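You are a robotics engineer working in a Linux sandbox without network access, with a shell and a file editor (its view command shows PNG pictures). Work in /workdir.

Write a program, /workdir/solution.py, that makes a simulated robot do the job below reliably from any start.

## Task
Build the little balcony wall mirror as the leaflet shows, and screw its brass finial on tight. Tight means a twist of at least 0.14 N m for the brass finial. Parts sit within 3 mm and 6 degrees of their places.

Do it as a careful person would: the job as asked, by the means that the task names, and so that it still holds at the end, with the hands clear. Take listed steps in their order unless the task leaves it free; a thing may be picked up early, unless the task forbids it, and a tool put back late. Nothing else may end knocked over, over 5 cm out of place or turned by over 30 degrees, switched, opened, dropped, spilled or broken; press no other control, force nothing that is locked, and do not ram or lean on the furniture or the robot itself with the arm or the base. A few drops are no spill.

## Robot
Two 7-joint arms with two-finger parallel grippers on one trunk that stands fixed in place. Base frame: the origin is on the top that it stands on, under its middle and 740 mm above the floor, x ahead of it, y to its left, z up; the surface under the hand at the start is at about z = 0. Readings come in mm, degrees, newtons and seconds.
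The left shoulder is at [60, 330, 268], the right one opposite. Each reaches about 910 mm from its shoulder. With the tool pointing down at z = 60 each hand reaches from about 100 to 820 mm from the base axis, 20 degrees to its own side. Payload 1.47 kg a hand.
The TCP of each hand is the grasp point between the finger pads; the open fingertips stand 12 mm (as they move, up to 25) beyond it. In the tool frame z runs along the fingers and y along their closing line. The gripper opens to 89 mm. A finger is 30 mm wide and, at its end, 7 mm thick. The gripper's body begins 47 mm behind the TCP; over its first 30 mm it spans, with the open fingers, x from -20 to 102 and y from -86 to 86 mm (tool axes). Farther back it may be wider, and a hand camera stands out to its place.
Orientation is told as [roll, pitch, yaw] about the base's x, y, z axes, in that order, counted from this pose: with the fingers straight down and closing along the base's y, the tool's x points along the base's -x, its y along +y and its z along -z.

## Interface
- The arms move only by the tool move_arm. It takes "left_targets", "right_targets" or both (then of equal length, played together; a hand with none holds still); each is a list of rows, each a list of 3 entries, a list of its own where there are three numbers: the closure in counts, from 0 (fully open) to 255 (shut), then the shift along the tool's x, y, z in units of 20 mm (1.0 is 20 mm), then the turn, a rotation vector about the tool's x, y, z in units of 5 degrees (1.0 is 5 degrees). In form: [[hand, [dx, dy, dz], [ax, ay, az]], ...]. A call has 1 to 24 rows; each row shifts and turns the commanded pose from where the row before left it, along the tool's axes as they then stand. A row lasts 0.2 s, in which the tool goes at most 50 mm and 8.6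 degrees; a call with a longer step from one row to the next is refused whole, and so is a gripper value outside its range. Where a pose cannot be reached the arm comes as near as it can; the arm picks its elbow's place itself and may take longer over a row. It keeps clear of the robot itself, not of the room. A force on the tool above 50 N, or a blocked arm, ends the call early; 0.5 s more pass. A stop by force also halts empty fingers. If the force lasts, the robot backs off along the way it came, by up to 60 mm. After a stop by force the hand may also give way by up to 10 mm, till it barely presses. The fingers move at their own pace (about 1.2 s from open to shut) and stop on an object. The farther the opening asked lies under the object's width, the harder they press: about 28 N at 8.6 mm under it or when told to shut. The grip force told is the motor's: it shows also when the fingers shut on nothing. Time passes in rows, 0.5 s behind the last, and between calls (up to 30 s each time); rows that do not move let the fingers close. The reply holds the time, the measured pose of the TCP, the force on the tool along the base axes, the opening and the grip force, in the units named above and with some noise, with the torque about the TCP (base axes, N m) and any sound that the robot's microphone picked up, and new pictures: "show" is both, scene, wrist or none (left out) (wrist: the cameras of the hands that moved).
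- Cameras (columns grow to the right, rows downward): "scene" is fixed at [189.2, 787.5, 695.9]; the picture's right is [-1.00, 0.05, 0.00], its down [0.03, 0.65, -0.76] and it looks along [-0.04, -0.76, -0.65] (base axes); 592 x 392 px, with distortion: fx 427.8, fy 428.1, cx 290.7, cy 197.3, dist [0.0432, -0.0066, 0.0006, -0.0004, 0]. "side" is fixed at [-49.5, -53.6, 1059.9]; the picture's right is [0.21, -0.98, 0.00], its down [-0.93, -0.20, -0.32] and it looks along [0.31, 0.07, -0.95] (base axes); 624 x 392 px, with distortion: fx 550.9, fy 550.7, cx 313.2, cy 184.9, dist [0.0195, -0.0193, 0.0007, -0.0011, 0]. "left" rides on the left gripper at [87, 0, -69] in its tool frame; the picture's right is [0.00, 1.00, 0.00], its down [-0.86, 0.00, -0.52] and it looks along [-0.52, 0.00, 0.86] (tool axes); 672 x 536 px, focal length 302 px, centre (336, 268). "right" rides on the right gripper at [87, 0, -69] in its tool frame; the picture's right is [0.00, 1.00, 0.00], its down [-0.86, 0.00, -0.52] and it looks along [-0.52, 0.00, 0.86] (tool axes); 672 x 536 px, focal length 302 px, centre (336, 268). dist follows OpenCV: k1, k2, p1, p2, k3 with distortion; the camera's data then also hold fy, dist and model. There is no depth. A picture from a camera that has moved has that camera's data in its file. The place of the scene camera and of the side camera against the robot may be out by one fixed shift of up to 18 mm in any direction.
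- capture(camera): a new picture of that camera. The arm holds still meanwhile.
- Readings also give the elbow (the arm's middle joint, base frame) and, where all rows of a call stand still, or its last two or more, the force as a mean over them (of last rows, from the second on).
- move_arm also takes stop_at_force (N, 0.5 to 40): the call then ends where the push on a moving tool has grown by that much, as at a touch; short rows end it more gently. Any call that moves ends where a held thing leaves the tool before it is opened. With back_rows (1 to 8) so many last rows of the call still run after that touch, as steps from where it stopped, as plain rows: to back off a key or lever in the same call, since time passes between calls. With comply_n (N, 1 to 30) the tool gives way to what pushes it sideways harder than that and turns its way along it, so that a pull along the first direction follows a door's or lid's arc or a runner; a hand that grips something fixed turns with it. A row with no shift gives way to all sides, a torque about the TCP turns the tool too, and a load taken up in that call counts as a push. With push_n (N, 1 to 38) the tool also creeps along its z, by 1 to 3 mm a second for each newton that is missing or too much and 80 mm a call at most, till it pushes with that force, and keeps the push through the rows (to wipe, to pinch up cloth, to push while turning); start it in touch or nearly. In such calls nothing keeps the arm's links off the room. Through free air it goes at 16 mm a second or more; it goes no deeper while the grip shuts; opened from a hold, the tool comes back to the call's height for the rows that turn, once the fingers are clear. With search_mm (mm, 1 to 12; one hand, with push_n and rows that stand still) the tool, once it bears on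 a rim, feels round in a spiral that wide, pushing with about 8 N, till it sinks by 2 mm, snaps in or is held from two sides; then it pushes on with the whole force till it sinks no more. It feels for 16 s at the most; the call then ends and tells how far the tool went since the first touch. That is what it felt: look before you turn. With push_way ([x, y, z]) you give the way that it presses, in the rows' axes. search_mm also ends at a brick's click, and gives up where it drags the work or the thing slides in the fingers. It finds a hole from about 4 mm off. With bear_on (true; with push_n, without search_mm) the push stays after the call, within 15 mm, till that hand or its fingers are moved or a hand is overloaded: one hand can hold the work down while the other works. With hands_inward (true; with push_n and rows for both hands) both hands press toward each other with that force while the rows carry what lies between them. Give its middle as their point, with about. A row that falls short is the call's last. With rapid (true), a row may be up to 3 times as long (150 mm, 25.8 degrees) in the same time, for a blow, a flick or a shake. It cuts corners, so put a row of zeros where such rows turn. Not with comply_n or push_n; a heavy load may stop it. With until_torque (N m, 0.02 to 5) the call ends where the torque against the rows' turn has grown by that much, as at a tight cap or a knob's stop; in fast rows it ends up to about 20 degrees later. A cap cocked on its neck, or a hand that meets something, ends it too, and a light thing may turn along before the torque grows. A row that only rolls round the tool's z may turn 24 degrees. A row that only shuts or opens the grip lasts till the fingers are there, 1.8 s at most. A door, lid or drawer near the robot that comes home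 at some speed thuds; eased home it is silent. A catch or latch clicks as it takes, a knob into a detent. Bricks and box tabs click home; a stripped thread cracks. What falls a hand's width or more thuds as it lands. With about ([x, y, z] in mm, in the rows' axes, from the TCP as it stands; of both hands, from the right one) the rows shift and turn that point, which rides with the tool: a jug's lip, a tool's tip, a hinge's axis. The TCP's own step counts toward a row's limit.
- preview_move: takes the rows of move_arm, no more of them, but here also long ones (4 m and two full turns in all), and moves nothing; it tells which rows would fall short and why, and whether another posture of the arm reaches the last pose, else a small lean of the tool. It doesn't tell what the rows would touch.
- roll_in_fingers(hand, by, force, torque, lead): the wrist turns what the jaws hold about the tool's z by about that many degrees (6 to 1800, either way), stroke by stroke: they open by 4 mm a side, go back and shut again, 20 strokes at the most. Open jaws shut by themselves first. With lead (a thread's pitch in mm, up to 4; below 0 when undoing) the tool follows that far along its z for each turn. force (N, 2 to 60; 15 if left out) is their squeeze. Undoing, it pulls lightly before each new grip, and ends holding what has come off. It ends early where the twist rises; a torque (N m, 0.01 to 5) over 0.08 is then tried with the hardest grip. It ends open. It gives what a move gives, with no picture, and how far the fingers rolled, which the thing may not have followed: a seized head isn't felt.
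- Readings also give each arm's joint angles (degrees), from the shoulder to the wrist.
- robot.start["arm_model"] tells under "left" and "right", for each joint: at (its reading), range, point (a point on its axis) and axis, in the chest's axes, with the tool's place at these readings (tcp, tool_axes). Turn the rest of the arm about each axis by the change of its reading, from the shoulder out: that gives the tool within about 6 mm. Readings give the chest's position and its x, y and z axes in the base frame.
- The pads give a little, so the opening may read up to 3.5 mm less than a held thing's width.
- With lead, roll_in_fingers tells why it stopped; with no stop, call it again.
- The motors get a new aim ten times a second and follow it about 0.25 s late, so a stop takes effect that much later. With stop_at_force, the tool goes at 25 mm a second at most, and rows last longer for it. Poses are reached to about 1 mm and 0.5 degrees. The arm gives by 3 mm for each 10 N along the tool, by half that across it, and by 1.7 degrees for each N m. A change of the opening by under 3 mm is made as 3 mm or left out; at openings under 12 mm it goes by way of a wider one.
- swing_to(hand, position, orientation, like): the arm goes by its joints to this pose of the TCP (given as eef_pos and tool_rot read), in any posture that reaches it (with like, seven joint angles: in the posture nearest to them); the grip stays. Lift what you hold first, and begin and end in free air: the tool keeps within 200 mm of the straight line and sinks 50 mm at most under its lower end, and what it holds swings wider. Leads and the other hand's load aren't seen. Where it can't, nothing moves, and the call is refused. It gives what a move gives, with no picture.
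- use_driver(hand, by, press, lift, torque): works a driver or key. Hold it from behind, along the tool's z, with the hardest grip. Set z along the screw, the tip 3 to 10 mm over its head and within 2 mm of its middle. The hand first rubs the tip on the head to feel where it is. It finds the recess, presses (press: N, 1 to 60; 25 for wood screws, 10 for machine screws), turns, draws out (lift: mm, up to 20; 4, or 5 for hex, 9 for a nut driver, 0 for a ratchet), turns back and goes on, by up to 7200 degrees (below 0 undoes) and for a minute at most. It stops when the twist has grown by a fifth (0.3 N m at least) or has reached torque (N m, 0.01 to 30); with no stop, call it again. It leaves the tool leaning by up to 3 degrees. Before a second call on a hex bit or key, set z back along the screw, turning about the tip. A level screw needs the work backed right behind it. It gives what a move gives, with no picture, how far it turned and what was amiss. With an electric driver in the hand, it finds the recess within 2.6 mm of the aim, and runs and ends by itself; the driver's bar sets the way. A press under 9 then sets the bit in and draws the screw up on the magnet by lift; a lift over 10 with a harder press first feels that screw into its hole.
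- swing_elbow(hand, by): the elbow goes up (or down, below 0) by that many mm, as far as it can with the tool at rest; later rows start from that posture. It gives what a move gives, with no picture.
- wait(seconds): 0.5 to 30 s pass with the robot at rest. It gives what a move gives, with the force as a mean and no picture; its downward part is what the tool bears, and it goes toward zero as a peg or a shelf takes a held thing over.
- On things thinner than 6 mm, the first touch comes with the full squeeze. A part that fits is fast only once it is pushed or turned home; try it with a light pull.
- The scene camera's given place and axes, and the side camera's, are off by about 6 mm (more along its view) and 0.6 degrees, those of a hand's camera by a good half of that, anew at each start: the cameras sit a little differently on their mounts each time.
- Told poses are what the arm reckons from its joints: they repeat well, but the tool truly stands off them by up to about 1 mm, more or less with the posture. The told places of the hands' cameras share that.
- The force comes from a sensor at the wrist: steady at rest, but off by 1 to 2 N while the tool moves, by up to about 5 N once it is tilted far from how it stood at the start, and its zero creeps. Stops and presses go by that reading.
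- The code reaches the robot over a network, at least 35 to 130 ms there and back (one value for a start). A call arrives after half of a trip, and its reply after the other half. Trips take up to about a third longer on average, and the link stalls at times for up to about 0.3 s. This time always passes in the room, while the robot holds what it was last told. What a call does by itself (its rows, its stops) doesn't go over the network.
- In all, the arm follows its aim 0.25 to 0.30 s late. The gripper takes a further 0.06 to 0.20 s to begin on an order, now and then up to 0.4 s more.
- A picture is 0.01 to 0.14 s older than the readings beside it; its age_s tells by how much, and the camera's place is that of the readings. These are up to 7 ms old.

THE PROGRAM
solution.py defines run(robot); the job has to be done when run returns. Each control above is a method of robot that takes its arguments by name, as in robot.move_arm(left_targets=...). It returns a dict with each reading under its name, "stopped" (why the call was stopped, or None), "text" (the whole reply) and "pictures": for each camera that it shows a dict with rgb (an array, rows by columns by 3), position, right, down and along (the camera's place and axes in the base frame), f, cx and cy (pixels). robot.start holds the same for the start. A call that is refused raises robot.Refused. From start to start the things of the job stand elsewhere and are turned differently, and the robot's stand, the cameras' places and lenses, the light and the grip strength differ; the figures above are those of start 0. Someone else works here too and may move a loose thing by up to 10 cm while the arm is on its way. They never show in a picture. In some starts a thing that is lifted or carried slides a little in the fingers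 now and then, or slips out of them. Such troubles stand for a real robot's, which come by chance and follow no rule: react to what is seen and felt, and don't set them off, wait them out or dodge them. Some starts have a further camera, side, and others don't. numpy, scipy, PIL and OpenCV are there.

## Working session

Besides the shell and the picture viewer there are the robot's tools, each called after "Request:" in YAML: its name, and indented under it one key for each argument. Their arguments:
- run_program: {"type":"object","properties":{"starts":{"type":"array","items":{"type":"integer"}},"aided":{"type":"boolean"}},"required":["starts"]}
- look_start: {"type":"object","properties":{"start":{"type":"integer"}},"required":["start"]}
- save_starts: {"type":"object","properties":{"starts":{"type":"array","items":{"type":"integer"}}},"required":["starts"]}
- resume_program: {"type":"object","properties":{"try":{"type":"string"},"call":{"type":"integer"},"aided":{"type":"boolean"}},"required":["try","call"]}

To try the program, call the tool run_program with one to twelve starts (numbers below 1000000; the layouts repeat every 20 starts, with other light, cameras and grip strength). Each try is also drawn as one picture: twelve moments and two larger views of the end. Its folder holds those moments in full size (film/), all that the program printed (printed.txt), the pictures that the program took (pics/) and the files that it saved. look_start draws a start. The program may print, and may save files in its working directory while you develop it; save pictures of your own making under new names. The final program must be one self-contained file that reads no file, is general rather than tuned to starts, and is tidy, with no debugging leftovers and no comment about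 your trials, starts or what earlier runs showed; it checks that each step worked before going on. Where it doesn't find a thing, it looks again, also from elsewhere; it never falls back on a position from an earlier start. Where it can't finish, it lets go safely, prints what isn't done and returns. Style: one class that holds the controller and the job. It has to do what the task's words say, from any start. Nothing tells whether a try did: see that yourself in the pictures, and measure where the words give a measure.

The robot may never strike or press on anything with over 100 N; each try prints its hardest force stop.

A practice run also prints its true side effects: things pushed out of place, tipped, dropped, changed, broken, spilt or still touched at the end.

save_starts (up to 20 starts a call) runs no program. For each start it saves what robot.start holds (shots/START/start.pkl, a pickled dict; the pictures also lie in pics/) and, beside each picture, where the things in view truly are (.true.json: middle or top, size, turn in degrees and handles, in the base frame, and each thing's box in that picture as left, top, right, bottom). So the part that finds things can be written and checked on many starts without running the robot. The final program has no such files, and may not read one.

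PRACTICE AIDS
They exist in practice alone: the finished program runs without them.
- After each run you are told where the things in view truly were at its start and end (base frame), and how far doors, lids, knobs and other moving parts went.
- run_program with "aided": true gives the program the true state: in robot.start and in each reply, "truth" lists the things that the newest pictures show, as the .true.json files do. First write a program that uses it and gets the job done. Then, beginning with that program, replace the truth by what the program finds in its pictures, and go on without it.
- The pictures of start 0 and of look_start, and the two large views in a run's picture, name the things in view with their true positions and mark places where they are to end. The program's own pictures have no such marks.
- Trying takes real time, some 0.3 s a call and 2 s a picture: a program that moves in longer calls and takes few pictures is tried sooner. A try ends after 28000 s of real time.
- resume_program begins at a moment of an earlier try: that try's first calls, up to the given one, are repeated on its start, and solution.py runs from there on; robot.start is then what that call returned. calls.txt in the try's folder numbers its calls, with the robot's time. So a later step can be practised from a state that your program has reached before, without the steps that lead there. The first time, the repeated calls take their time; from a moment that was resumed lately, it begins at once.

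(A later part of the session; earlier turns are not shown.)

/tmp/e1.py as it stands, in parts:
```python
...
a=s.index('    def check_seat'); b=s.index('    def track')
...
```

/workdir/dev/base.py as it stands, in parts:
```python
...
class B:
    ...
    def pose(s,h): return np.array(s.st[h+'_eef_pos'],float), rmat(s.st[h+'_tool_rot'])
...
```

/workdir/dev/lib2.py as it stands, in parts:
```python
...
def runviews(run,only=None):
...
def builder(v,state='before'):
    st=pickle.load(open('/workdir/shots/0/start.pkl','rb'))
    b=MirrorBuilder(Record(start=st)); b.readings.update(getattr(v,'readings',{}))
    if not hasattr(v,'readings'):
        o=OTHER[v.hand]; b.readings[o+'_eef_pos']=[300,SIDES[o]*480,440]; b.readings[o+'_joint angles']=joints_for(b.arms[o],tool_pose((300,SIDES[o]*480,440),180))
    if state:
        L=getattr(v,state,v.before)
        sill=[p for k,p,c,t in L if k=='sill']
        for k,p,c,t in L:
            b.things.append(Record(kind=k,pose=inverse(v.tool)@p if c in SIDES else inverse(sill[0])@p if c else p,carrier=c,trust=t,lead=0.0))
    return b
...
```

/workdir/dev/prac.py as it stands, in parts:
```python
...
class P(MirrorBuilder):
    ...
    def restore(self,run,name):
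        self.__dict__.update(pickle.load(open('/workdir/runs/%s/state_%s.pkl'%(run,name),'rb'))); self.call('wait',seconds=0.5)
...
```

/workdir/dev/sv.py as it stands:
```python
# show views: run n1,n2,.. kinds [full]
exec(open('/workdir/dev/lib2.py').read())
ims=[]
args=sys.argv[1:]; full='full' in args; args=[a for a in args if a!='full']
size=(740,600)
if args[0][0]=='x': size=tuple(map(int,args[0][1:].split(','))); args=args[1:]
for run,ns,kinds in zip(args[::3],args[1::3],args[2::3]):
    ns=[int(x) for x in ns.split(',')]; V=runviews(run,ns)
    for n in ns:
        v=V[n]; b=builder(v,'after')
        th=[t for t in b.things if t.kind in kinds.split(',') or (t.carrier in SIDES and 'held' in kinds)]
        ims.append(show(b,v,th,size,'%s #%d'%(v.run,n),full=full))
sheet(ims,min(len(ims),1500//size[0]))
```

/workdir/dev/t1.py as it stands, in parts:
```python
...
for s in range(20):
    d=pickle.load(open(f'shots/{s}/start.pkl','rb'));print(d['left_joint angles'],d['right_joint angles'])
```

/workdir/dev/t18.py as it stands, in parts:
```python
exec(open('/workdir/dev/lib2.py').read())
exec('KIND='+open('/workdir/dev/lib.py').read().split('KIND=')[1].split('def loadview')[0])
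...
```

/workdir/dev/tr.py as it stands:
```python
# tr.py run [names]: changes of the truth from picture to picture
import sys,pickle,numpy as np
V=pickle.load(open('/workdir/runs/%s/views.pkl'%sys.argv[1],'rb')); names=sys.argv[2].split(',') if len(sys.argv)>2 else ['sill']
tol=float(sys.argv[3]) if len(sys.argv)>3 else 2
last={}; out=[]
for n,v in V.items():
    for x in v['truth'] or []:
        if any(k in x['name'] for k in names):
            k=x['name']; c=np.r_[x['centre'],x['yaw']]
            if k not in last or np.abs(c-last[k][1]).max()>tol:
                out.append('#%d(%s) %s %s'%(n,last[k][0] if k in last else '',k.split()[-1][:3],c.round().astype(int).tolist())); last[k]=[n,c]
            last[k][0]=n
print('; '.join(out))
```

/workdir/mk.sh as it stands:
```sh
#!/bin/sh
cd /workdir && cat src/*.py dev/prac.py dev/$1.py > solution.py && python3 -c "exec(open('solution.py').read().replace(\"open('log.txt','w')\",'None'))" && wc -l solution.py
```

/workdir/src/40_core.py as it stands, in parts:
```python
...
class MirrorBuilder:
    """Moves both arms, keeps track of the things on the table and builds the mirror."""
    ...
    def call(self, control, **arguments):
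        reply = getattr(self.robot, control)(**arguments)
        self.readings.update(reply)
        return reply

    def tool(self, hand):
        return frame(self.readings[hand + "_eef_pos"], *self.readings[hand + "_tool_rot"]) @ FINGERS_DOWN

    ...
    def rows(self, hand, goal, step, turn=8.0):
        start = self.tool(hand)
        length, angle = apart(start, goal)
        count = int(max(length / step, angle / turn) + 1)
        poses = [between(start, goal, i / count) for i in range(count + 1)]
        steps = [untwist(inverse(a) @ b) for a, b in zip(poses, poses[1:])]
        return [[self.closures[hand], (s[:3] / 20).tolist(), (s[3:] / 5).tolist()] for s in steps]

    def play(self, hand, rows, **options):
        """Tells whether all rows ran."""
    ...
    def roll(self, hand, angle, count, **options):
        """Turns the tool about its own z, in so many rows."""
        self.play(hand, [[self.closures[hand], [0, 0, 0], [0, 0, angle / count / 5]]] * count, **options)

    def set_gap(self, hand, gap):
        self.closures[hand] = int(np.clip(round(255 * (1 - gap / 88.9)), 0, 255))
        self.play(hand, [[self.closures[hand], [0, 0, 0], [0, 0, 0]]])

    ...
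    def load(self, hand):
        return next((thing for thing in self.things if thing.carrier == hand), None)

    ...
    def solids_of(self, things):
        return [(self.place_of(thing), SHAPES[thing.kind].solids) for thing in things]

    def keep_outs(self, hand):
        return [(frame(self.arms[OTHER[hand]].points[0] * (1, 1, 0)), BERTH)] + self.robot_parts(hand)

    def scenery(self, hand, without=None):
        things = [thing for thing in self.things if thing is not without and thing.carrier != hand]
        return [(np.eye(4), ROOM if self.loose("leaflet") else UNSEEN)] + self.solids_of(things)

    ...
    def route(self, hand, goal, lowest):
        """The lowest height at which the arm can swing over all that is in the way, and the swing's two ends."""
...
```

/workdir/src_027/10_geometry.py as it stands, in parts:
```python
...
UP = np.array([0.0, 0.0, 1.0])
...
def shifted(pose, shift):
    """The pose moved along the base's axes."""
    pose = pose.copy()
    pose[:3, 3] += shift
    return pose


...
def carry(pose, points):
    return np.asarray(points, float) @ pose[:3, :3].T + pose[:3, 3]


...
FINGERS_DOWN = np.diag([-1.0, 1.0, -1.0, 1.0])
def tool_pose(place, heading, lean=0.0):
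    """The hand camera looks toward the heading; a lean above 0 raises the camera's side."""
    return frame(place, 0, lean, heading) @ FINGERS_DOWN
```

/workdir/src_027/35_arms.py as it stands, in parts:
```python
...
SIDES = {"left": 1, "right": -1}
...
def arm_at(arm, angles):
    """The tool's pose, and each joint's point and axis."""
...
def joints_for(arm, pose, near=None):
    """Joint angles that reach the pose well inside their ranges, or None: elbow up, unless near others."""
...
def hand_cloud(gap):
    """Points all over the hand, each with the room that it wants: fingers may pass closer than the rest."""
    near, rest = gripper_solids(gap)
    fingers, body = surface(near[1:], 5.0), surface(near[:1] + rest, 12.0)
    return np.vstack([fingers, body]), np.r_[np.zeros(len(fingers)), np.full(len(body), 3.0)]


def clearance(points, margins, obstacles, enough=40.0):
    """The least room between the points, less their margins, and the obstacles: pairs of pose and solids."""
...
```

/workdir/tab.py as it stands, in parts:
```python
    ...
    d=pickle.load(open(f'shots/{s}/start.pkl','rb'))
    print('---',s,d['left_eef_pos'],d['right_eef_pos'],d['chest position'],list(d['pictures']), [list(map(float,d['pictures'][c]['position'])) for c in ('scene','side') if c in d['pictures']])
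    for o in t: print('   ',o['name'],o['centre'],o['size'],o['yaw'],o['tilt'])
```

```bash
cd /workdir; cat > dev/t40.py <<'E'
exec(open('/workdir/dev/lib2.py').read())
V=runviews('029_start1',[361,373]); a,c=V[361],V[373]
st=pickle.load(open('/workdir/runs/029_start1/state_7.pkl','rb'))
b=MirrorBuilder(Record(start=pickle.load(open('/workdir/shots/1/start.pkl','rb')))); b.__dict__.update(st); b.readings.update(a.readings)
print(a.hand,a.tool[:3,3],a.readings['left_joint angles'],a.readings['right_eef_pos']); print(c.tool[:3,3],c.readings['left_joint angles'],c.readings['left_elbow'],c.readings['right_eef_pos'])
def put(b,h,P,j=None):
    j=joints_for(b.arms[h],P) if j is None else j
    b.readings[h+'_eef_pos']=P[:3,3]; b.readings[h+'_tool_rot']=Rotation.from_matrix((P@FINGERS_DOWN)[:3,:3]).as_euler('xyz',degrees=True); b.readings[h+'_joint angles']=j
put(b,'left',tool_pose((400,560,480),180)); put(b,'right',tool_pose((400,-560,480),180)); b.readings['left_finger_gap']=36
z,f,l=b.route('left',c.tool,0); print(z,f.pose[:3,3],f.joints,l.pose[:3,3],l.joints)
pts,m=hand_cloud(36); obs=b.solids_of([t for t in b.things if t.carrier=='sill' or t.kind=='sill'])
for j in np.linspace(f.joints,l.joints,20):
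    T,P,_=arm_at(b.arms['left'],j); print(T[:3,3].round(),round(clearance(carry(T,pts),m,obs,200)),P[3].round(),P[5].round())
E
python3 dev/t40.py
```

```text
left [246.6 137.8 253.5] [43.5, -32.4, 2.3, 140.6, 0.5, 82.0, -4.4] [400.4, -560.2, 480.1]
[ 117.5 -177.4  142.6] [74.0, 4.2, 6.8, 134.6, 47.7, 24.1, 101.0] [73.9, 257.9, 556.0] [400.3, -560.2, 480.1]
142 [400. 560. 480.] [-34.06  -5.71  -0.    80.97  -0.   104.73 -34.06] [ 117.5 -177.4  142.6] [ 80.13   4.19   0.61 134.59  48.5   24.43 100.37]
[400. 560. 480.] 200 [ 79. 343. 565.] [337. 517. 727.]
[441. 520. 463.] 200 [ 83. 342. 564.] [366. 493. 708.]
[476. 474. 446.] 200 [ 86. 341. 564.] [391. 464. 689.]
[505. 422. 429.] 200 [ 90. 339. 564.] [412. 431. 669.]
[526. 367. 412.] 200 [ 93. 336. 564.] [429. 394. 649.]
[539. 310. 395.] 200 [ 96. 332. 563.] [441. 356. 629.]
[544. 251. 378.] 200 [ 99. 328. 563.] [447. 315. 608.]
[541. 192. 361.] 200 [101. 324. 563.] [448. 274. 588.]
[531. 135. 344.] 200 [103. 319. 562.] [443. 232. 567.]
[513.  80. 327.] 200 [104. 314. 562.] [433. 192. 546.]
[489.  29. 310.] 200 [105. 308. 561.] [418. 153. 525.]
[459. -18. 292.] 200 [104. 302. 561.] [397. 116. 504.]
[424. -60. 275.] 199 [103. 296. 560.] [372.  83. 484.]
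[385. -96. 256.] 188 [101. 289. 560.] [342.  53. 463.]
[ 342. -126.  238.] 173 [ 98. 283. 559.] [309.  27. 443.]
[ 298. -149.  219.] 165 [ 95. 277. 559.] [273.   7. 423.]
[ 252. -166.  200.] 156 [ 90. 272. 558.] [235.  -9. 404.]
[ 206. -176.  181.] 126 [ 85. 266. 558.] [196. -19. 385.]
[ 161. -180.  162.] 108 [ 79. 261. 557.] [157. -24. 367.]
[ 118. -177.  143.] 106 [ 72. 257. 556.] [117. -23. 350.]
```

```bash
cd /workdir; cat > dev/run_x.py <<'E'
def run(robot):
    r=robot.capture(camera='scene')
    print([(x['name'],np.round(x['centre']).tolist(),round(x['yaw'])) for x in r['truth'] if 'sill' in x['name'] or 'red' in x['name']], r['left_eef_pos'], r['left_joint angles'])
E
./mk.sh run_x
```

```text
1723 solution.py
```

Request:
resume_program:
  try: "029_start1"
  call: 371
  aided: true

```text
start 1: the program crashed; ended at 502 s after 1 calls; force stops 0; side effects: none; picture: runs/030_start1/film.png
truly, at the start (base frame, mm): mirror wall sill middle [255.0, 125.0, 88.0], turned 40.0 degrees; short railing middle [311.0, 471.0, 24.0], turned -90.0 degrees; short railing middle [312.0, 375.0, 24.0], turned -90.0 degrees; long railing middle [371.0, 423.0, 24.0], turned -90.0 degrees; turned pillar middle [258.0, 463.0, 66.0], turned -90.0 degrees; turned pillar middle [258.0, 383.0, 66.0], turned -90.0 degrees; red canopy middle [349.0, -150.0, 16.0], turned -90.0 degrees; white dome middle [242.0, -87.0, 19.0], turned 47.0 degrees; brass finial middle [122.0, -172.0, 10.0], turned 62.0 degrees; balcony mirror leaflet middle [536.0, -101.0, 133.0], turned -87.0 degrees; railing tray middle [316.0, 423.0, 8.0], turned -90.0 degrees; canopy tray middle [310.0, -150.0, 7.0], turned -90.0 degrees
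truly, at the end (base frame, mm): mirror wall sill middle [258.0, 125.0, 88.0], turned 40.0 degrees; short railing middle [311.0, 164.0, 30.0], turned 130.0 degrees; short railing middle [210.0, 79.0, 30.0], turned 130.0 degrees; long railing middle [276.0, 103.0, 30.0], turned -140.0 degrees; turned pillar middle [297.0, 149.0, 68.0], turned 30.0 degrees; turned pillar middle [227.0, 90.0, 68.0], turned -2.0 degrees; red canopy middle [256.0, 128.0, 129.0], turned 41.0 degrees; white dome middle [251.0, 133.0, 154.0], turned -152.0 degrees; brass finial middle [122.0, -172.0, 10.0], turned 62.0 degrees
Traceback (most recent call last):
  File "solution.py", line 1723, in run
    print([(x['name'],np.round(x['centre']).tolist(),round(x['yaw'])) for x in r['truth'] if 'sill' in x['name'] or 'red' in x['name']], r['left_eef_pos'], r['left_joint angles'])
                                                                                                                                         ~^^^^^^^^^^^^^^^^
KeyError: 'left_eef_pos'
```

```bash
cd /workdir; sed -n '152,200p' runs/029_start1/log.txt | grep -v None$ | sed 's/leal.*sils:[^ ]*//; s/[0-9.]*s [0-9]* previews//' | cut -c1-150; python3 dev/tr.py 029_start1 finial 3 | cut -c1-900
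```

```text
plan left seat finial [476.  211.3   0.6] y3.0 t0.0  cost 6.9 tool [476.  211.4  27.6] hd 63 lean 0 local [ 0.  0. 27.]
#425 review left 0.8s:  finf:0.68
plan left land finial [481.  217.1  10. ] y-135.4 t90.0  cost 15.6 tool [468.9 205.2  31.5] hd 45 lean -0 local [21.5  0.  17. ]
#433 review left 0.7s:  finf:0.72(e11,0)
plan left seat finial [474.8 210.4  -0.1] y-8.0 t0.0  cost 8.3 tool [474.8 210.4  26.9] hd -188 lean 0 local [ 0.  0. 27.]
plan right seat finial [474.8 210.4  -0.1] y-8.0 t0.0  cost 11.3 tool [474.8 210.4  26.9] hd -8 lean -0 local [ 0.  0. 27.]
#445 review left 0.8s:  finf:0.61(e12,0)
#448 review left 0.7s:  finf:0.51
plan left seat finial [475.6 211.1   0.7] y8.0 t0.0  cost 6.8 tool [475.6 211.1  27.7] hd 53 lean 0 local [ 0.  0. 27.]
#464 review left 0.1s:  finf:0.75(e10,0)
#467 review left 0.7s:  finf:0.65
plan left land finial [481.2 216.1   9.7] y-135.8 t90.1  cost 15.7 tool [469.  204.3  31.2] hd 44 lean -0 local [21.5  0.  17. ]
#475 review left 0.1s:  finf:0.70
#478 review left 0.7s:  finf:0.69
#485 hold finial m0.48 s1.00 [-0.26, -0.48, 2.22, 0.01, -13.61, 0.03, -0.37] gap 20.5
PRESS finial short 4.6 at [422.5, 222.9, 32.2] F [0.0, -0.2, 0.3] T [0.04, 0.05, -0.02] #490
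#494 review left 0.1s:  finf:0.70
plan left land finial [428.2 231.9   9.9] y-120.1 t90.0  cost 15.5 tool [419.7 217.2  31.4] hd 60 lean 0 local [21.5  0.  17. ]
#502 review left 0.6s:  finf:0.75(e11,0)
plan left seat finial [423.7 223.6  -0.2] y6.0 t0.1  cost 8.6 tool [423.7 223.6  26.8] hd 51 lean -0 local [ 0.  0. 27.]
plan right seat finial [423.7 223.6  -0.2] y6.0 t0.1  cost 11.4 tool [423.7 223.6  26.8] hd -129 lean 0 local [ 0.  0. 27.]
#514 review left 0.1s:  finf:0.74(e11,0)
#517 review left 0.7s:  finf:0.69
plan left land finial [428.3 230.6   9.6] y-122.4 t90.0  cost 15.6 tool [419.2 216.3  31.1] hd 58 lean -0 local [21.5  0.  17. ]
#526 review left 0.7s:  finf:0.74(e11,0)
plan left seat finial [423.8 223.4  -0.1] y0.0 t0.1  cost 8.3 tool [423.8 223.4  26.9] hd -180 lean 0 local [ 0.  0. 27.]
plan right seat finial [423.8 223.4  -0.1] y0.0 t0.1  cost 11.0 tool [423.8 223.4  26.9] hd 0 lean -0 local [ 0.  0. 27.]
#538 review left 0.7s:  finf:0.69(e4,0)
plan left land finial [427.2 234.3  10.2] y-109.2 t89.9  cost 14.9 tool [420.4 214.9  29.7] hd -109 lean 60 local [-19.4   0.   20.6]
#546 review left 0.1s:  finf:0.92
SETBACK #546 RuntimeError: the finial is not where it seems to be | add add fetch
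==== STEP 7 finial t752
plan left land finial [427.3 231.5   9.7] y-118.8 t90.0  cost 15.5 tool [419.1 216.6  31.2] hd 61 lean -0 local [21.5  0.  17. ]
#555 review left 0.8s:  finf:0.74(e11,0)
plan left seat finial [424.  223.8   0.1] y-16.0 t0.1  cost 8.0 tool [423.9 223.8  27. ] hd -181 lean 0 local [ 0.  0. 27.]
#562 review left 0.8s:  finf:0.68(e4,0)
#3() fin [122, -172, 10, 62]; #383(376) fin [123, -171, 69, 106]; #394(383) fin [469, 206, 8, -33]; #485(478) fin [468, 206, 68, -33]; #494(485) fin [419, 218, 8, -15]; #776(769) fin [419, 218, 68, -15]; #785(776) fin [494, 225, 8, -1]; #834(823) fin [489, 219, 10, 8]; #878(871) fin [489, 219, 70, 7]; #887(878) fin [418, 219, 10, 150]; #905(898) fin [418, 219, 70, 150]; #915(905) fin [425, 229, 16, -51]; #945(938) fin [425, 229, 77, -50]; #949(945) fin [234, 125, 262, -26]; #956(953) fin [237, 124, 203, -27]; #993(956) fin [239, 123, 184, 170]
```

```bash
cd /workdir; sed -n '/STEP 7/,$p' runs/029_start16/log.txt | grep -v None$ | sed 's/leal.*sils:[^ ]*//; s/[0-9.]*s [0-9]* previews//' | cut -c1-150 | head -30; python3 dev/tr.py 029_start16 finial 3 | cut -c1-600
```

```text
==== STEP 7 finial t454
plan right land finial [ 225.  -390.6   14.2] y-56.2 t90.0  cost 27.4 tool [ 235.1 -403.1   36.6] hd 34 lean 30 local [-10.  20.  16.]
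plan left land finial [ 225.  -390.6   14.2] y-56.2 t90.0  cost 31.1 tool [ 239.8 -399.9   35.5] hd 34 lean 45 local [-10.  20.  16.]
#355 review right 0.8s:  finf:0.72
plan right land finial [ 228.5 -387.4   14.8] y-79.7 t90.0  cost 26.8 tool [ 232.7 -402.9   37.1] hd -170 lean -30 local [ 10. -20.  16.]
#363 review right 0.9s:  finf:0.35
plan right land finial [ 224.7 -390.2   14.4] y-56.4 t90.1  cost 29.3 tool [ 234.7 -402.8   36.7] hd 34 lean 30 local [-10.  20.  16.]
plan left land finial [ 224.7 -390.2   14.4] y-56.4 t90.1  cost 34.2 tool [ 239.5 -399.7   35.6] hd 34 lean 45 local [-10.  20.  16.]
#380 review right 0.7s:  finf:0.71
plan right land finial [ 228.6 -387.1   14.9] y-80.0 t90.0  cost 26.6 tool [ 232.7 -402.6   37.2] hd -170 lean -30 local [ 10. -20.  16.]
#388 review right 0.8s:  finf:0.36
plan right land finial [ 224.9 -390.3   14.5] y-55.4 t90.1  cost 27.3 tool [ 235.1 -402.7   36.9] hd 35 lean 30 local [-10.  20.  16.]
plan left land finial [ 224.9 -390.3   14.5] y-55.4 t90.1  cost 30.8 tool [ 239.8 -399.5   35.8] hd 35 lean 45 local [-10.  20.  16.]
#405 review right 0.6s:  finf:0.71
plan right land finial [ 228.5 -387.3   14.8] y-80.0 t90.0  cost 26.6 tool [ 232.6 -402.8   37.2] hd -170 lean -30 local [ 10. -20.  16.]
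#413 review right 0.8s:  finf:0.29
plan right land finial [ 224.8 -390.2   14.4] y-56.9 t90.1  cost 30.0 tool [ 234.7 -402.8   36.7] hd 33 lean 30 local [-10.  20.  16.]
plan left land finial [ 224.8 -390.2   14.4] y-56.9 t90.1  cost 34.9 tool [ 239.5 -399.7   35.6] hd 33 lean 45 local [-10.  20.  16.]
#430 review right 0.5s:  finf:0.72(e3,0)
plan right land finial [ 228.4 -386.7   14.8] y-80.2 t90.0  cost 26.7 tool [ 232.4 -402.3   37.2] hd -170 lean -30 local [ 10. -20.  16.]
#438 review right 0.8s:  finf:0.28(e3,0)
plan right land finial [ 224.8 -389.9   14.4] y-56.4 t90.0  cost 27.4 tool [ 234.7 -402.5   36.8] hd 34 lean 30 local [-10.  20.  16.]
plan left land finial [ 224.8 -389.9   14.4] y-56.4 t90.0  cost 31.0 tool [ 239.5 -399.3   35.7] hd 34 lean 45 local [-10.  20.  16.]
#455 review right 0.7s:  finf:0.73
plan right land finial [ 228.4 -387.3   14.8] y-79.8 t90.0  cost 26.8 tool [ 232.6 -402.8   37.2] hd -170 lean -30 local [ 10. -20.  16.]
#463 review right 0.9s:  finf:0.35
SETBACK #463 RuntimeError: the finial is not where it seems to be | add add fetch
==== STEP 7 finial t639
plan right land finial [ 224.8 -390.6   14.2] y-56.3 t90.0  cost 27.6 tool [ 234.8 -403.1   36.5] hd 34 lean 30 local [-10.  20.  16.]
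plan left land finial [ 224.8 -390.6   14.2] y-56.3 t90.0  cost 31.4 tool [ 239.6 -399.9   35.4] hd 34 lean 45 local [-10.  20.  16.]
#3() fin [225, -402, 15, -74]; #270(263) fin [232, -404, 13, -15]
```

```bash
cd /workdir; python3 dev/sv.py x370,300 029_start16 260,263,355,363 finial 029_start1 425,433,478,546 finial; sed -n '/STEP 5/,/STEP 6/p' runs/029_start16/log.txt | head -5 | cut -c1-200
```

```text
==== STEP 5 canopy t321
plan right seat canopy [ 350.1 -412.7    4.5] y-89.2 t0.6 1.0s 6 previews cost 3.2 tool [ 349.8 -412.5   39. ] hd 1 lean -1 local [ 0.   0.  34.4]
#260 review right 0.2s: leal:0.94 rait:0.90 cant:0.90 sils:0.78 canc:0.89 domd:0.91 finf:0.83(e10,0)
#263 review right 0.1s: leal:0.94 rait:0.90 cant:0.95 sils:0.78 canc:1.00 domd:0.91 finf:0.83(e10,0)
#270 hold canopy m0.97 s0.91 [0.05, 0.03, 0.21, -0.1, 0.11, 0.1, 0.03] gap 54.0
```

View /workdir/pics/a.png

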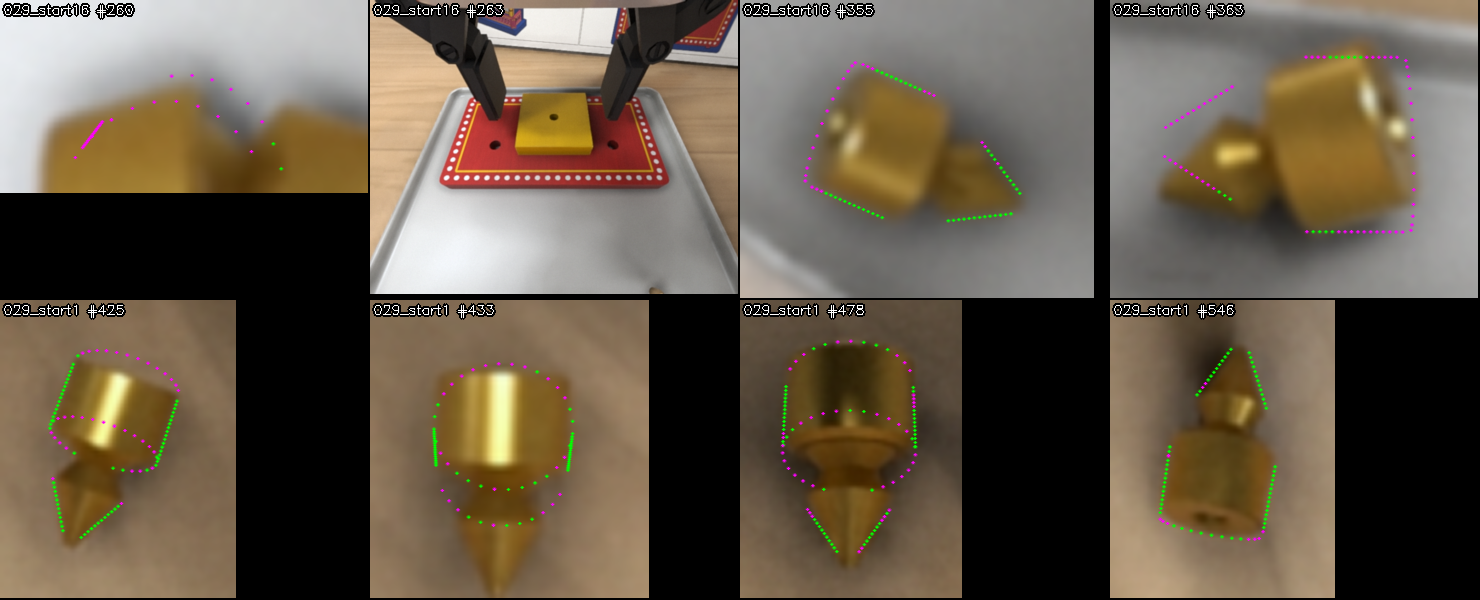

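```bash
cd /workdir; F='s/leal.*sils:[^ ]*//; s/[0-9.]*s [0-9]* previews//'; sed -n '296,300p' runs/029_start1/log.txt | sed "$F" | cut -c1-200; echo; sed -n '/STEP 1/,$p' runs/029_start8/log.txt | grep -v "None$\|review" | sed "$F" | cut -c1-190 | head -24; echo; sed -n '/STEP 5/,$p' runs/029_start12/log.txt | sed "$F" | cut -c1-270 | head -16; echo; cat runs/029_start3/log.txt | cut -c1-200 | head -5
```

```text
plan left land finial [494.7 240.5  10. ] y-89.7 t90.0  cost 15.6 tool [494.8 223.5  31.5] hd -270 lean -0 local [21.5  0.  17. ]
#820 review left 0.1s:  finf:0.72
#823 review left 0.8s:  finf:0.66(e3,0)
   #829 t1111 move_arm {} -> [493.2 222.4  91.8] F [0.6 1.3 0.4] gap 0.0 | stopped in row 2 (left hand): the held thing left the tool; the commanded pose is now the measured one | 
SETBACK #829 RuntimeError: the left hand was stopped on its way: stopped in row 2 (left hand): the held thing left the tool; the commanded pose is now the measured one | add add fetch pick grip move

==== STEP 1 short railing t165
SETBACK #117 RuntimeError: the left hand cannot come down to the short railing | add add fetch pick find_again
==== STEP 1 short railing t201
#148 hold short railing m1.00 s1.00 [0.06, -0.1, 0.02, -0.05, -0.02, 0.02, -0.03] gap 6.0
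PRESS short railing short 6.3 at [428.4, 258.4, 43.9] F [-0.1, 0.1, 0.7] T [0.02, 0.02, 0.04] #155
#176 hold short railing m0.85 s1.00 [0.14, -0.2, -0.14, 0.05, 0.01, 0.04, -0.08] gap 6.0
#182 hold short railing m0.71 s1.00 [0.1, -0.29, -0.1, -0.05, -0.55, 0.15, 0.12] gap 6.0
#182 sill True 0.54 [4.05, 0.72, 2.77, 0.11, 0.37, 0.32] z-0.17
SETBACK #185 RuntimeError: the short railing has slipped | add add insert line_up check_hold check_hold
==== STEP 1 short railing t304
#192 hold short railing m0.68 s1.00 [0.12, -0.3, -0.09, -0.08, -0.56, 0.16, 0.13] gap 6.0
#192 sill True 0.85 [3.7, 0.13, -0.29, -0.02, -0.16, -0.0] z-0.47
SETBACK #195 RuntimeError: the short railing has slipped | add add insert line_up check_hold check_hold
==== STEP 1 short railing t316
PRESS short railing short 4.9 at [411.4, 79.8, 45.7] F [-0.1, 0.6, 0.6] T [-0.05, -0.02, 0.0] #203
#224 hold short railing m0.86 s1.00 [-0.03, 0.35, -0.03, 0.44, -0.08, -0.07, -0.12] gap 6.0
#230 hold short railing m0.69 s1.00 [-0.1, 0.27, -0.07, 0.12, 0.01, 0.07, 0.05] gap 6.0
#230 sill True 0.87 [0.26, 0.06, 0.19, 0.03, -0.03, 0.0] z-0.27
SETBACK #233 RuntimeError: the short railing has slipped | add add insert line_up check_hold check_hold
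==== STEP 1 short railing t366
#240 hold short railing m0.70 s1.00 [-0.11, 0.24, -0.08, 0.13, -0.03, 0.05, 0.03] gap 6.0
#240 sill True 0.87 [0.2, 0.18, 0.0, 0.06, -0.06, 0.07] z-0.27
SETBACK #243 RuntimeError: the short railing has slipped | add add insert line_up check_hold check_hold
==== STEP 1 short railing t377

==== STEP 5 canopy t264
plan right seat canopy [276.9 -97.1   3.7] y87.5 t0.4  cost 2.3 tool [277.  -97.3  38.1] hd -183 lean -0 local [ 0.   0.  34.4]
#222 review right 0.6s:  canc:0.92 domd:0.90 finf:0.65
#225 review right 0.4s:  canc:0.99 domd:0.90 finf:0.62
#232 hold canopy m0.95 s0.91 [-0.19, 0.14, -0.07, -0.01, -0.11, -0.15, -0.16] gap 54.0
   #236 t286 move_arm {} -> [221.4 244.2 281.2] F [19.  -3.4 -1.4] gap 54.0 | None | right hand out of reach, approached as far as the arm can: row 3 (row 3: the arm would meet the other arm; short by 7.0 mm and 0.0 degrees) the left upper arm leant on something, up to 
SETBACK #236 RuntimeError: the right hand falls short | add add insert line_up travel move play
==== STEP 5 canopy t287
SETBACK #237 RuntimeError: the right hand finds no way to the seat of the canopy | add add insert line_up
==== STEP 5 canopy t288
SETBACK #245 RuntimeError: the right hand was stopped on its way: stopped in row 3 (right hand): the force on the tool changed by as much as was asked; the commanded pose now lies on the row's line, as far along as the tool got | add add fetch set_aside move
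==== STEP 5 canopy t306
SETBACK #250 RuntimeError: the right hand was stopped on its way: stopped in row 3 (right hand): the force on the tool changed by as much as was asked; the commanded pose now lies on the row's line, as far along as the tool got | add add fetch set_aside move
==== STEP 5 canopy t315
SETBACK #255 RuntimeError: the right hand was stopped on its way: stopped in row 3 (right hand): the force on the tool changed by as much as was asked; the commanded pose now lies on the row's line, as far along as the tool got | add add fetch set_aside move
==== STEP 5 canopy t324

SETBACK #1 RuntimeError: the right hand finds no free way | survey survey look_from travel route
SETBACK #2 RuntimeError: the right hand finds no free way | survey survey look_from travel route
SETBACK #3 RuntimeError: the right hand finds no free way | survey survey look_from travel route
SETBACK #4 RuntimeError: the right hand finds no free way | park travel route
SETBACK #4 RuntimeError: the right hand finds no free way | park travel route
```

```bash
cd /workdir; for s in 1 4 9; do echo "== $s"; grep -B9 -m1 "does not go into its slot" runs/029_start$s/log.txt | grep -v "review" | sed 's/ T \[[^]]*\]//' | cut -c1-170; done; grep -c "PRESS short" runs/029_start*/log.txt | tr '\n' ' '
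```

```text
== 1
#86 hold short railing m0.93 s1.00 [0.01, -0.47, -0.17, -0.21, -0.06, -0.12, -0.18] gap 6.1
#92 hold short railing m0.71 s1.00 [-1.09, -0.48, 4.79, -0.09, -1.86, -0.04, -0.13] gap 6.1
#92 sill True 0.91 [0.61, -1.82, 0.95, -0.37, 0.14, 0.28] z0.33
#95 hold short railing m0.80 s1.00 [-0.22, -0.12, -0.04, -0.1, 0.15, 0.03, -0.02] gap 6.1
#95 sill True 0.95 [0.04, 0.1, -0.15, 0.01, -0.18, -0.04] z0.18
PRESS short railing short 0.3 at [328.1, 141.8, 66.3] F [0.3, -0.3, 0.2] #99
PRESS short railing short 1.6 at [327.6, 142.4, 66.1] F [0.0, -1.6, 3.9] #101
SETBACK #101 RuntimeError: the short railing does not go into its slot | add add insert wedge_in
== 4
#51 hold short railing m0.91 s1.00 [-0.3, -0.58, 0.09, 0.13, 0.14, -0.38, -0.11] gap 6.0
#57 hold short railing m0.78 s1.00 [-0.12, -0.6, 0.13, 0.12, 0.23, -0.51, 0.11] gap 6.0
#57 sill True 0.99 [0.53, -0.72, 0.29, 0.05, 0.01, -0.11] z0.16
#60 hold short railing m0.79 s1.00 [-0.14, -0.48, 0.09, 0.05, 0.26, -0.29, 0.08] gap 6.0
#60 sill True 1.00 [-0.31, 0.1, -0.18, 0.06, 0.03, 0.14] z-0.02
PRESS short railing short 0.0 at [231.2, 78.8, 60.2] F [0.6, -0.1, 0.5] #64
PRESS short railing short 1.8 at [230.4, 78.3, 60.6] F [1.1, 1.5, 2.3] #66
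SETBACK #66 RuntimeError: the short railing does not go into its slot | add add insert wedge_in
== 9
#48 hold short railing m0.85 s1.00 [-0.29, 0.55, 0.03, -0.08, -0.06, 0.15, -0.06] gap 5.9
#54 hold short railing m0.60 s1.00 [0.98, 0.53, 0.43, 0.01, 0.41, -0.08, -0.42] gap 5.9
#54 sill True 0.98 [-0.46, 0.24, -0.2, 0.08, 0.07, 0.14] z0.06
#57 hold short railing m0.68 s1.00 [0.97, 0.51, 0.42, -0.16, 0.37, -0.1, -0.32] gap 5.9
#57 sill True 0.99 [0.16, 0.15, -0.14, 0.13, 0.02, 0.04] z-0.08
PRESS short railing short -0.4 at [200.1, -49.1, 59.3] F [-0.3, 0.1, -0.1] #61
PRESS short railing short 1.7 at [200.5, -48.9, 60.0] F [0.3, -0.7, 3.6] #63
SETBACK #63 RuntimeError: the short railing does not go into its slot | add add insert wedge_in
runs/029_start1/log.txt:8 runs/029_start10/log.txt:12 runs/029_start11/log.txt:7 runs/029_start12/log.txt:6 runs/029_start16/log.txt:8 runs/029_start2/log.txt:13 runs/029_start3/log.txt:0 runs/029_start4/log.txt:8 runs/029_start5/log.txt:11 runs/029_start6/log.txt:7 runs/029_start8/log.txt:10 runs/029_start9/log.txt:11 
```

```bash
cd /workdir; grep -h "#236" runs/029_start12/log.txt | cut -c200-500; cat > dev/t41.py <<'E'
exec(open('/workdir/dev/lib2.py').read())
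def put(b,h,P,j=None):
    j=joints_for(b.arms[h],P) if j is None else j
    b.readings[h+'_eef_pos']=P[:3,3]; b.readings[h+'_tool_rot']=Rotation.from_matrix((P@FINGERS_DOWN)[:3,:3]).as_euler('xyz',degrees=True); b.readings[h+'_joint angles']=j
for s in range(20):
    b=MirrorBuilder(Record(start=pickle.load(open('/workdir/shots/%d/start.pkl'%s,'rb'))))
    pts,m=hand_cloud(89)
    print(s,[(b.tool(h)[:3,3].round().tolist(),round(clearance(carry(b.tool(h),pts),m,b.scenery(h))),round(clearance(carry(b.tool(h),pts),m,b.keep_outs(h)))) for h in SIDES],b.arms['left'].points[0].round())
E
python3 dev/t41.py; python3 dev/sv.py x490,390 029_start8 182,185,233 held,sill full
```

```text
y 7.0 mm and 0.0 degrees) the left upper arm leant on something, up to 17 N head pan, tilt: [10.4, 61.8]

0 [([412.0, 210.0, 298.0], 40, 40), ([436.0, -156.0, 282.0], 19, 40)] [ 60. 330. 268.]
1 [([362.0, 389.0, 328.0], 40, 40), ([462.0, 27.0, 329.0], 40, 40)] [ 60. 330. 268.]
2 [([117.0, 726.0, 270.0], 40, 40), ([501.0, -19.0, 339.0], 40, 40)] [ 60. 330. 268.]
3 [([383.0, 80.0, 343.0], 40, 40), ([273.0, -669.0, 277.0], -27, 40)] [ 60. 330. 268.]
4 [([429.0, 174.0, 274.0], 26, 40), ([375.0, -116.0, 304.0], 40, 40)] [ 60. 330. 268.]
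5 [([409.0, 217.0, 310.0], 40, 40), ([387.0, -60.0, 347.0], 40, 40)] [ 60. 330. 268.]
6 [([414.0, 439.0, 342.0], 40, 40), ([455.0, 82.0, 266.0], 0, 40)] [ 60. 330. 268.]
7 [([376.0, 271.0, 326.0], 40, 40), ([449.0, -112.0, 267.0], 6, 40)] [ 60. 330. 268.]
8 [([462.0, 230.0, 269.0], -7, 40), ([432.0, -167.0, 271.0], 23, 40)] [ 60. 330. 268.]
9 [([386.0, 330.0, 314.0], 40, 40), ([462.0, -22.0, 349.0], 40, 40)] [ 60. 330. 268.]
10 [([338.0, 196.0, 341.0], 40, 40), ([368.0, -133.0, 346.0], 40, 40)] [ 60. 330. 268.]
11 [([378.0, 267.0, 336.0], 40, 40), ([462.0, -33.0, 369.0], 40, 40)] [ 60. 330. 268.]
12 [([68.0, 730.0, 312.0], 40, 40), ([390.0, 30.0, 323.0], 40, 40)] [ 60. 330. 268.]
13 [([440.0, 472.0, 335.0], 40, 40), ([390.0, -34.0, 310.0], 40, 40)] [ 60. 330. 268.]
14 [([80.0, 730.0, 302.0], 40, 40), ([387.0, 58.0, 330.0], 40, 40)] [ 60. 330. 268.]
15 [([364.0, 146.0, 344.0], 40, 40), ([429.0, -173.0, 279.0], 26, 40)] [ 60. 330. 268.]
16 [([387.0, -60.0, 307.0], 40, 40), ([390.0, -470.0, 327.0], 40, 40)] [ 60. 330. 268.]
17 [([462.0, 34.0, 370.0], 40, 40), ([422.0, -273.0, 284.0], 33, 40)] [ 60. 330. 268.]
18 [([372.0, 120.0, 317.0], 40, 40), ([434.0, -252.0, 320.0], 40, 40)] [ 60. 330. 268.]
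19 [([399.0, 234.0, 319.0], 40, 40), ([425.0, -183.0, 280.0], 30, 40)] [ 60. 330. 268.]
```

View /workdir/pics/a.png

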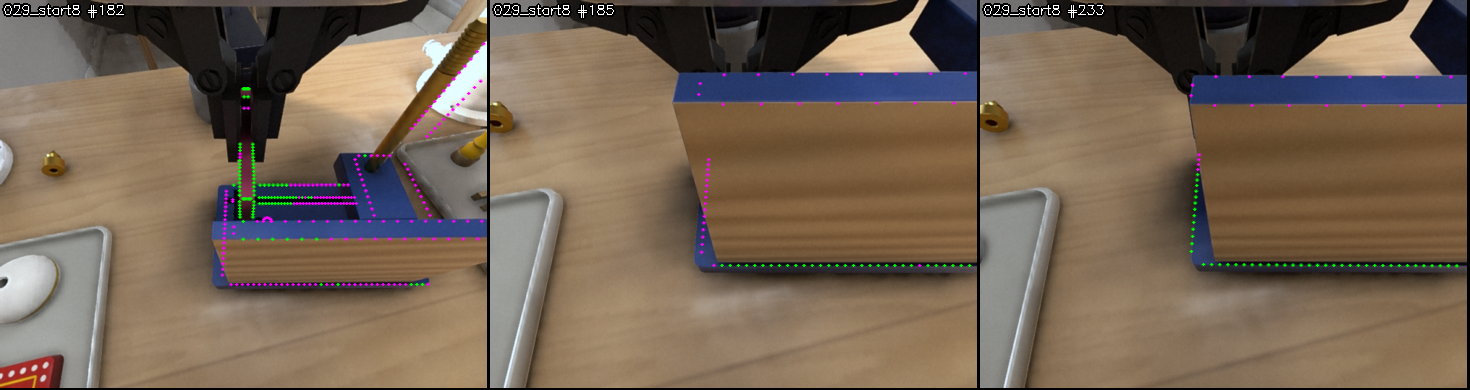

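View /workdir/runs/029_start12/film.png

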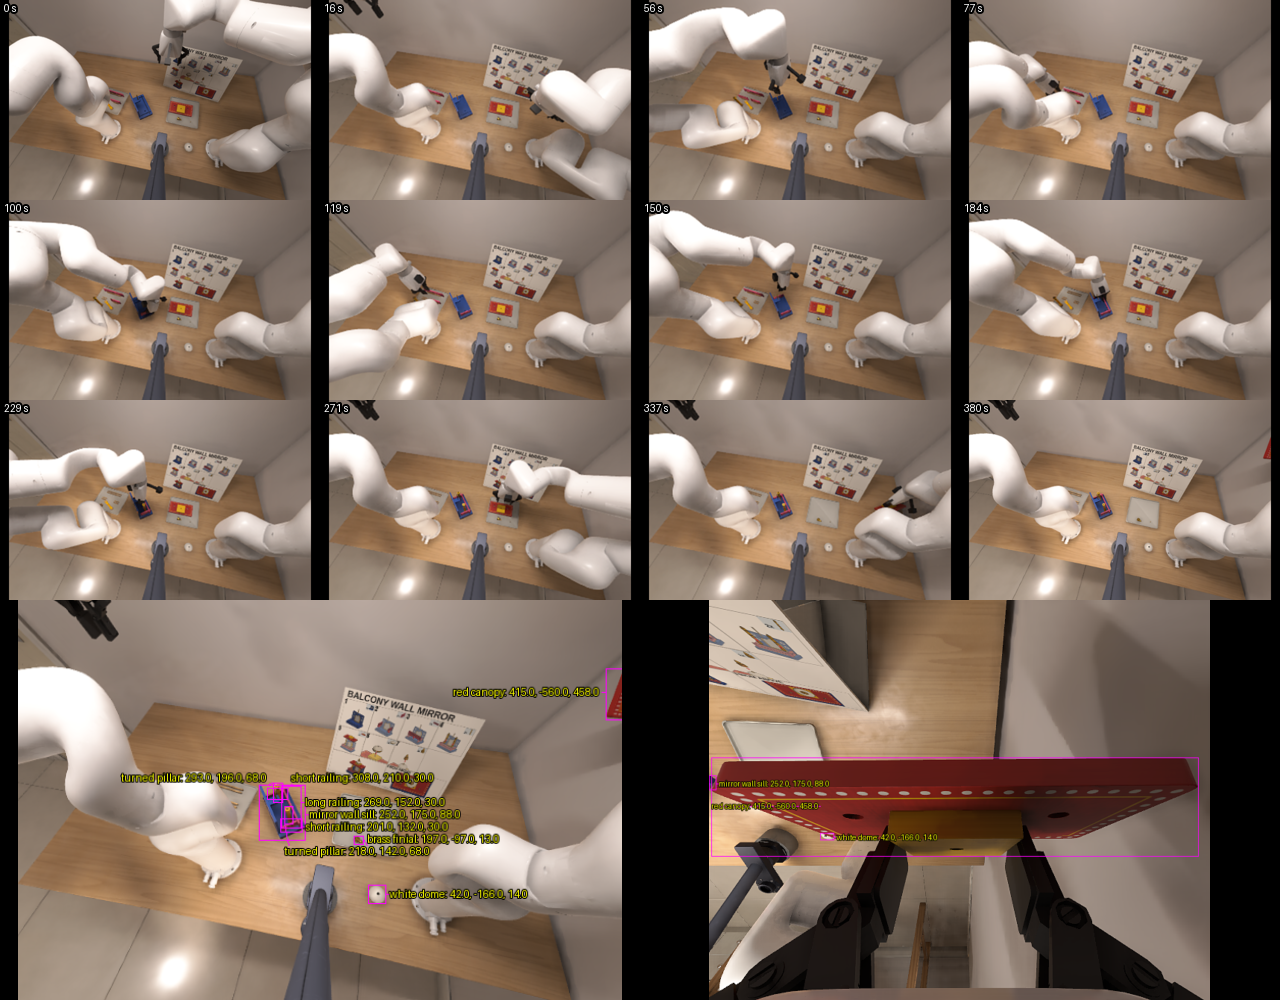

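```bash
cd /workdir; python3 - <<'E'
import pickle
V=pickle.load(open('runs/029_start2/views.pkl','rb')); v=V[max(V)]
print([x for x in v['truth'] if 'finial' in x['name']])
E
for s in 1 2 4 5 6 8 9 10 11 12 16; do grep "PRESS .* railing\|STEP [0-3]" runs/029_start$s/log.txt | sed 's/==== STEP \(.\).*/|\1:/; s/PRESS .* short \([^ ]*\) at .* F \[\([^,]*\), \([^,]*\), \([^]]*\)\].*/\1(\4)/' | tr '\n' ' ' | cut -c1-420; echo; done; for s in 1 2 4 5 6 9 10 11 12 16; do for k in pillar canopy dome finial; do echo -n "$(grep -c "PRESS $k" runs/029_start$s/log.txt) "; done; echo -n "| "; done
```

```text
[{'name': 'brass finial', 'centre': [249.0, 94.0, 183.0], 'size': [21.0, 21.0, 32.0], 'yaw': -50.0, 'tilt': 0, 'foot_top_z': [167.0, 199.0]}]
|0: -0.3(0.4) -0.6(0.6) 3.8(1.2) |1: 0.3(0.2) 1.6(3.9) |1: -1.2(0.2) 1.3(3.7) 6.5(1.0) |2: 25.7(-0.5) 20.6(0.8) 20.7(0.6) 20.5(1.3) 20.2(-0.1) 20.5(0.6) 7.6(-0.5) 2.2(0.5) 2.5(0.2) 2.3(0.5) 1.8(-0.5) 1.7(0.5) -0.5(0.2) 0.0(-0.1) 4.2(0.7) |3: 

|0: 3.0(0.0) 2.9(0.6) 0.8(0.1) -0.6(0.3) 4.6(1.0) |1: 2.1(0.8) 1.9(1.1) 1.8(0.5) 1.9(0.7) 1.9(0.7) -0.0(0.4) 0.1(0.4) 4.1(1.4) |2: 3.9(1.1) -0.9(-0.2) 0.1(0.0) 5.4(0.1) |3: 

|0: 0.0(0.5) 1.8(2.3) |0: 0.4(0.8) -0.9(0.4) 5.5(1.0) |1: 0.4(0.1) -0.6(0.0) 5.6(0.9) |2: 3.6(0.5) 3.8(0.0) 3.6(-0.4) 3.7(-0.2) 2.9(-0.5) 3.5(0.4) 3.5(0.4) 3.6(-0.2) -0.6(0.2) -0.2(-0.5) 5.1(0.1) |3: 

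|0: 3.3(-0.2) 3.5(0.1) -0.6(-0.7) 2.2(4.3) |0: -0.1(-0.1) -0.0(0.0) 5.1(0.6) |1: |1: |1: 5.2(0.1) -0.6(0.6) 0.2(0.3) 5.2(1.2) |2: -1.6(1.6) 0.5(-0.2) 4.6(0.5) |3: 

|0: 3.6(0.2) 0.1(-0.3) -0.9(-0.1) 5.1(-0.1) |1: 0.3(-0.1) -0.1(-0.2) 5.5(0.5) |2: 0.3(-0.4) -0.1(-0.5) 5.0(0.2) |3: 

|0: 4.9(0.7) 3.0(0.5) -1.0(0.2) 0.3(0.0) 4.7(0.3) |1: |1: 6.3(0.7) |1: |1: 4.9(0.6) |1: |1: 4.7(0.4) |1: |1: 5.0(-0.1) 4.7(0.3) 

|0: -0.4(-0.1) 1.7(3.6) |0: 0.2(-0.3) 1.6(3.3) |0: 8.8(0.8) -0.6(0.0) 0.7(-0.3) 4.4(0.5) |1: 0.1(-0.2) 0.3(-0.3) 4.9(0.3) |2: 0.5(0.2) 0.4(0.7) 5.7(0.7) |3: 

|0: 0.1(-0.2) 0.4(-0.2) 5.3(0.9) |1: 3.3(-0.3) 3.4(0.1) 3.0(-0.2) 3.6(0.1) 3.5(0.4) 3.4(0.3) -0.3(-0.2) -0.1(-0.1) 5.2(0.3) |2: 0.4(-0.3) 0.4(0.3) 4.6(0.4) |3: 

|0: 0.1(-0.3) -0.2(-0.2) 4.6(0.6) |1: 3.0(0.5) 0.4(-0.3) -0.4(-0.3) 5.1(0.0) |2: -1.0(1.4) -0.6(-0.1) 4.7(1.0) |3: 

|0: -0.1(0.4) 0.6(0.6) 4.1(0.9) |1: -0.0(0.6) 0.2(0.1) 4.8(0.8) |2: -1.7(0.2) 0.6(-0.1) 5.0(0.6) |3: 

|0: 5.5(0.5) 3.4(0.1) -0.3(0.2) -0.0(0.1) 4.9(0.7) |1: -0.0(0.0) 0.3(0.2) 5.2(0.7) |2: -0.8(0.6) -0.1(-0.1) 5.5(1.4) |3: 

2 1 3 6 | 2 1 9 4 | 2 2 2 2 | 2 2 1 2 | 2 1 3 3 | 2 1 3 4 | 2 1 1 4 | 2 1 3 4 | 2 0 0 0 | 2 1 7 0 | 
```

```bash
cd /workdir; cat > dev/run_x.py <<'E'
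def run(robot):
    b=P(robot); b.restore('027_start7',7); h='right'; b.aim=np.eye(4)
    def show(s):
        r=b.readings; print(s,r['time'],r[h+'_eef_pos'][2],r[h+'_tool_rot'][2],r[h+'_force'],r[h+'_torque'][2],r[h+'_finger_gap'],r['stopped'])
    show('start')
    b.set_gap(h,30); show('open')
    b.roll(h,-10,2); show('roll')
    b.roll(h,-20,2); show('roll')
    b.play(h,b.rows(h,shifted(b.tool(h),UP*5),8.)); show('up5')
    b.play(h,b.rows(h,shifted(b.tool(h),-UP*5),8.)); show('down5')
    b.set_gap(h,0); show('shut')
    for i in range(3): b.roll(h,2,2,push_n=6); show('push')
    b.call('move_arm',right_targets=[[170,[0,0,0],[0,0,0]]]*4); b.closures[h]=170; show('open4')
    b.play(h,b.rows(h,shifted(b.tool(h),UP*5),8.)); show('up5')
E
./mk.sh run_x
```

```text
1734 solution.py
```

Request:
resume_program:
  try: "027_start7"
  call: 432

```text
start 7: the program ran to its end; ended at 737 s after 12 calls; force stops 0; side effects: none; picture: runs/031_start7/film.png
truly, at the start (base frame, mm): mirror wall sill middle [333.0, 62.0, 88.0], turned 73.0 degrees; short railing middle [304.0, 351.0, 24.0], turned -103.0 degrees; short railing middle [282.0, 257.0, 24.0], turned -103.0 degrees; long railing middle [352.0, 290.0, 24.0], turned -103.0 degrees; turned pillar middle [251.0, 355.0, 66.0], turned -103.0 degrees; turned pillar middle [232.0, 277.0, 66.0], turned -103.0 degrees; red canopy middle [353.0, -187.0, 16.0], turned -90.0 degrees; white dome middle [39.0, -141.0, 14.0], turned -75.0 degrees; brass finial middle [59.0, -231.0, 10.0], turned -71.0 degrees; balcony mirror leaflet middle [549.0, -224.0, 133.0], turned -93.0 degrees; canopy tray middle [314.0, -187.0, 7.0], turned -90.0 degrees; railing tray middle [298.0, 303.0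, 8.0], turned -103.0 degrees
truly, at the end (base frame, mm): mirror wall sill middle [333.0, 62.0, 88.0], turned 72.0 degrees; short railing middle [358.0, 123.0, 30.0], turned 162.0 degrees; short railing middle [317.0, -3.0, 30.0], turned 162.0 degrees; long railing middle [360.0, 53.0, 30.0], turned 72.0 degrees; turned pillar middle [325.0, 16.0, 68.0], turned 174.0 degrees; turned pillar middle [354.0, 103.0, 68.0], turned -111.0 degrees; red canopy middle [329.0, 64.0, 129.0], turned 72.0 degrees; white dome middle [323.0, 65.0, 154.0], turned 140.0 degrees; brass finial middle [322.0, 65.0, 183.0], turned -45.0 degrees; railing tray middle [298.0, 303.0, 8.0], turned -103.0 degrees; canopy tray middle [314.0, -187.0, 7.0], turned -90.0 degrees; balcony mirror leaflet middle [549.0, -224.0, 133.0], turned -93.0 degrees
start 724.3 190.8 116.0 [-1.6, -3.2, 7.5] 0.09 19.6 None
open 725.7 190.7 116.0 [0.4, 0.1, -0.1] 0.01 29.6 None
roll 726.7 187.2 126.1 [0.3, -0.7, 2.2] 0.02 30.0 None
roll 727.7 187.4 146.2 [1.8, 0.8, 2.2] 0.0 30.0 None
up5 728.5 191.0 146.1 [0.3, 0.3, -0.4] 0.01 29.6 None
down5 729.3 187.6 146.1 [0.3, -0.2, 1.7] 0.01 30.0 None
shut 731.0 190.5 146.3 [1.5, 0.5, 6.9] 0.04 20.8 None
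push 732.0 190.5 144.7 [1.8, 0.4, 5.0] 0.17 20.8 None
push 733.0 190.5 142.6 [1.7, 0.1, 4.8] 0.18 20.8 None
push 734.0 190.5 140.4 [0.9, -0.5, 6.9] 0.17 20.8 None
open4 736.2 190.5 140.4 [0.4, -0.1, -0.3] 0.01 29.6 None
up5 737.0 191.3 140.4 [0.1, 0.0, 0.0] 0.01 29.6 None
```

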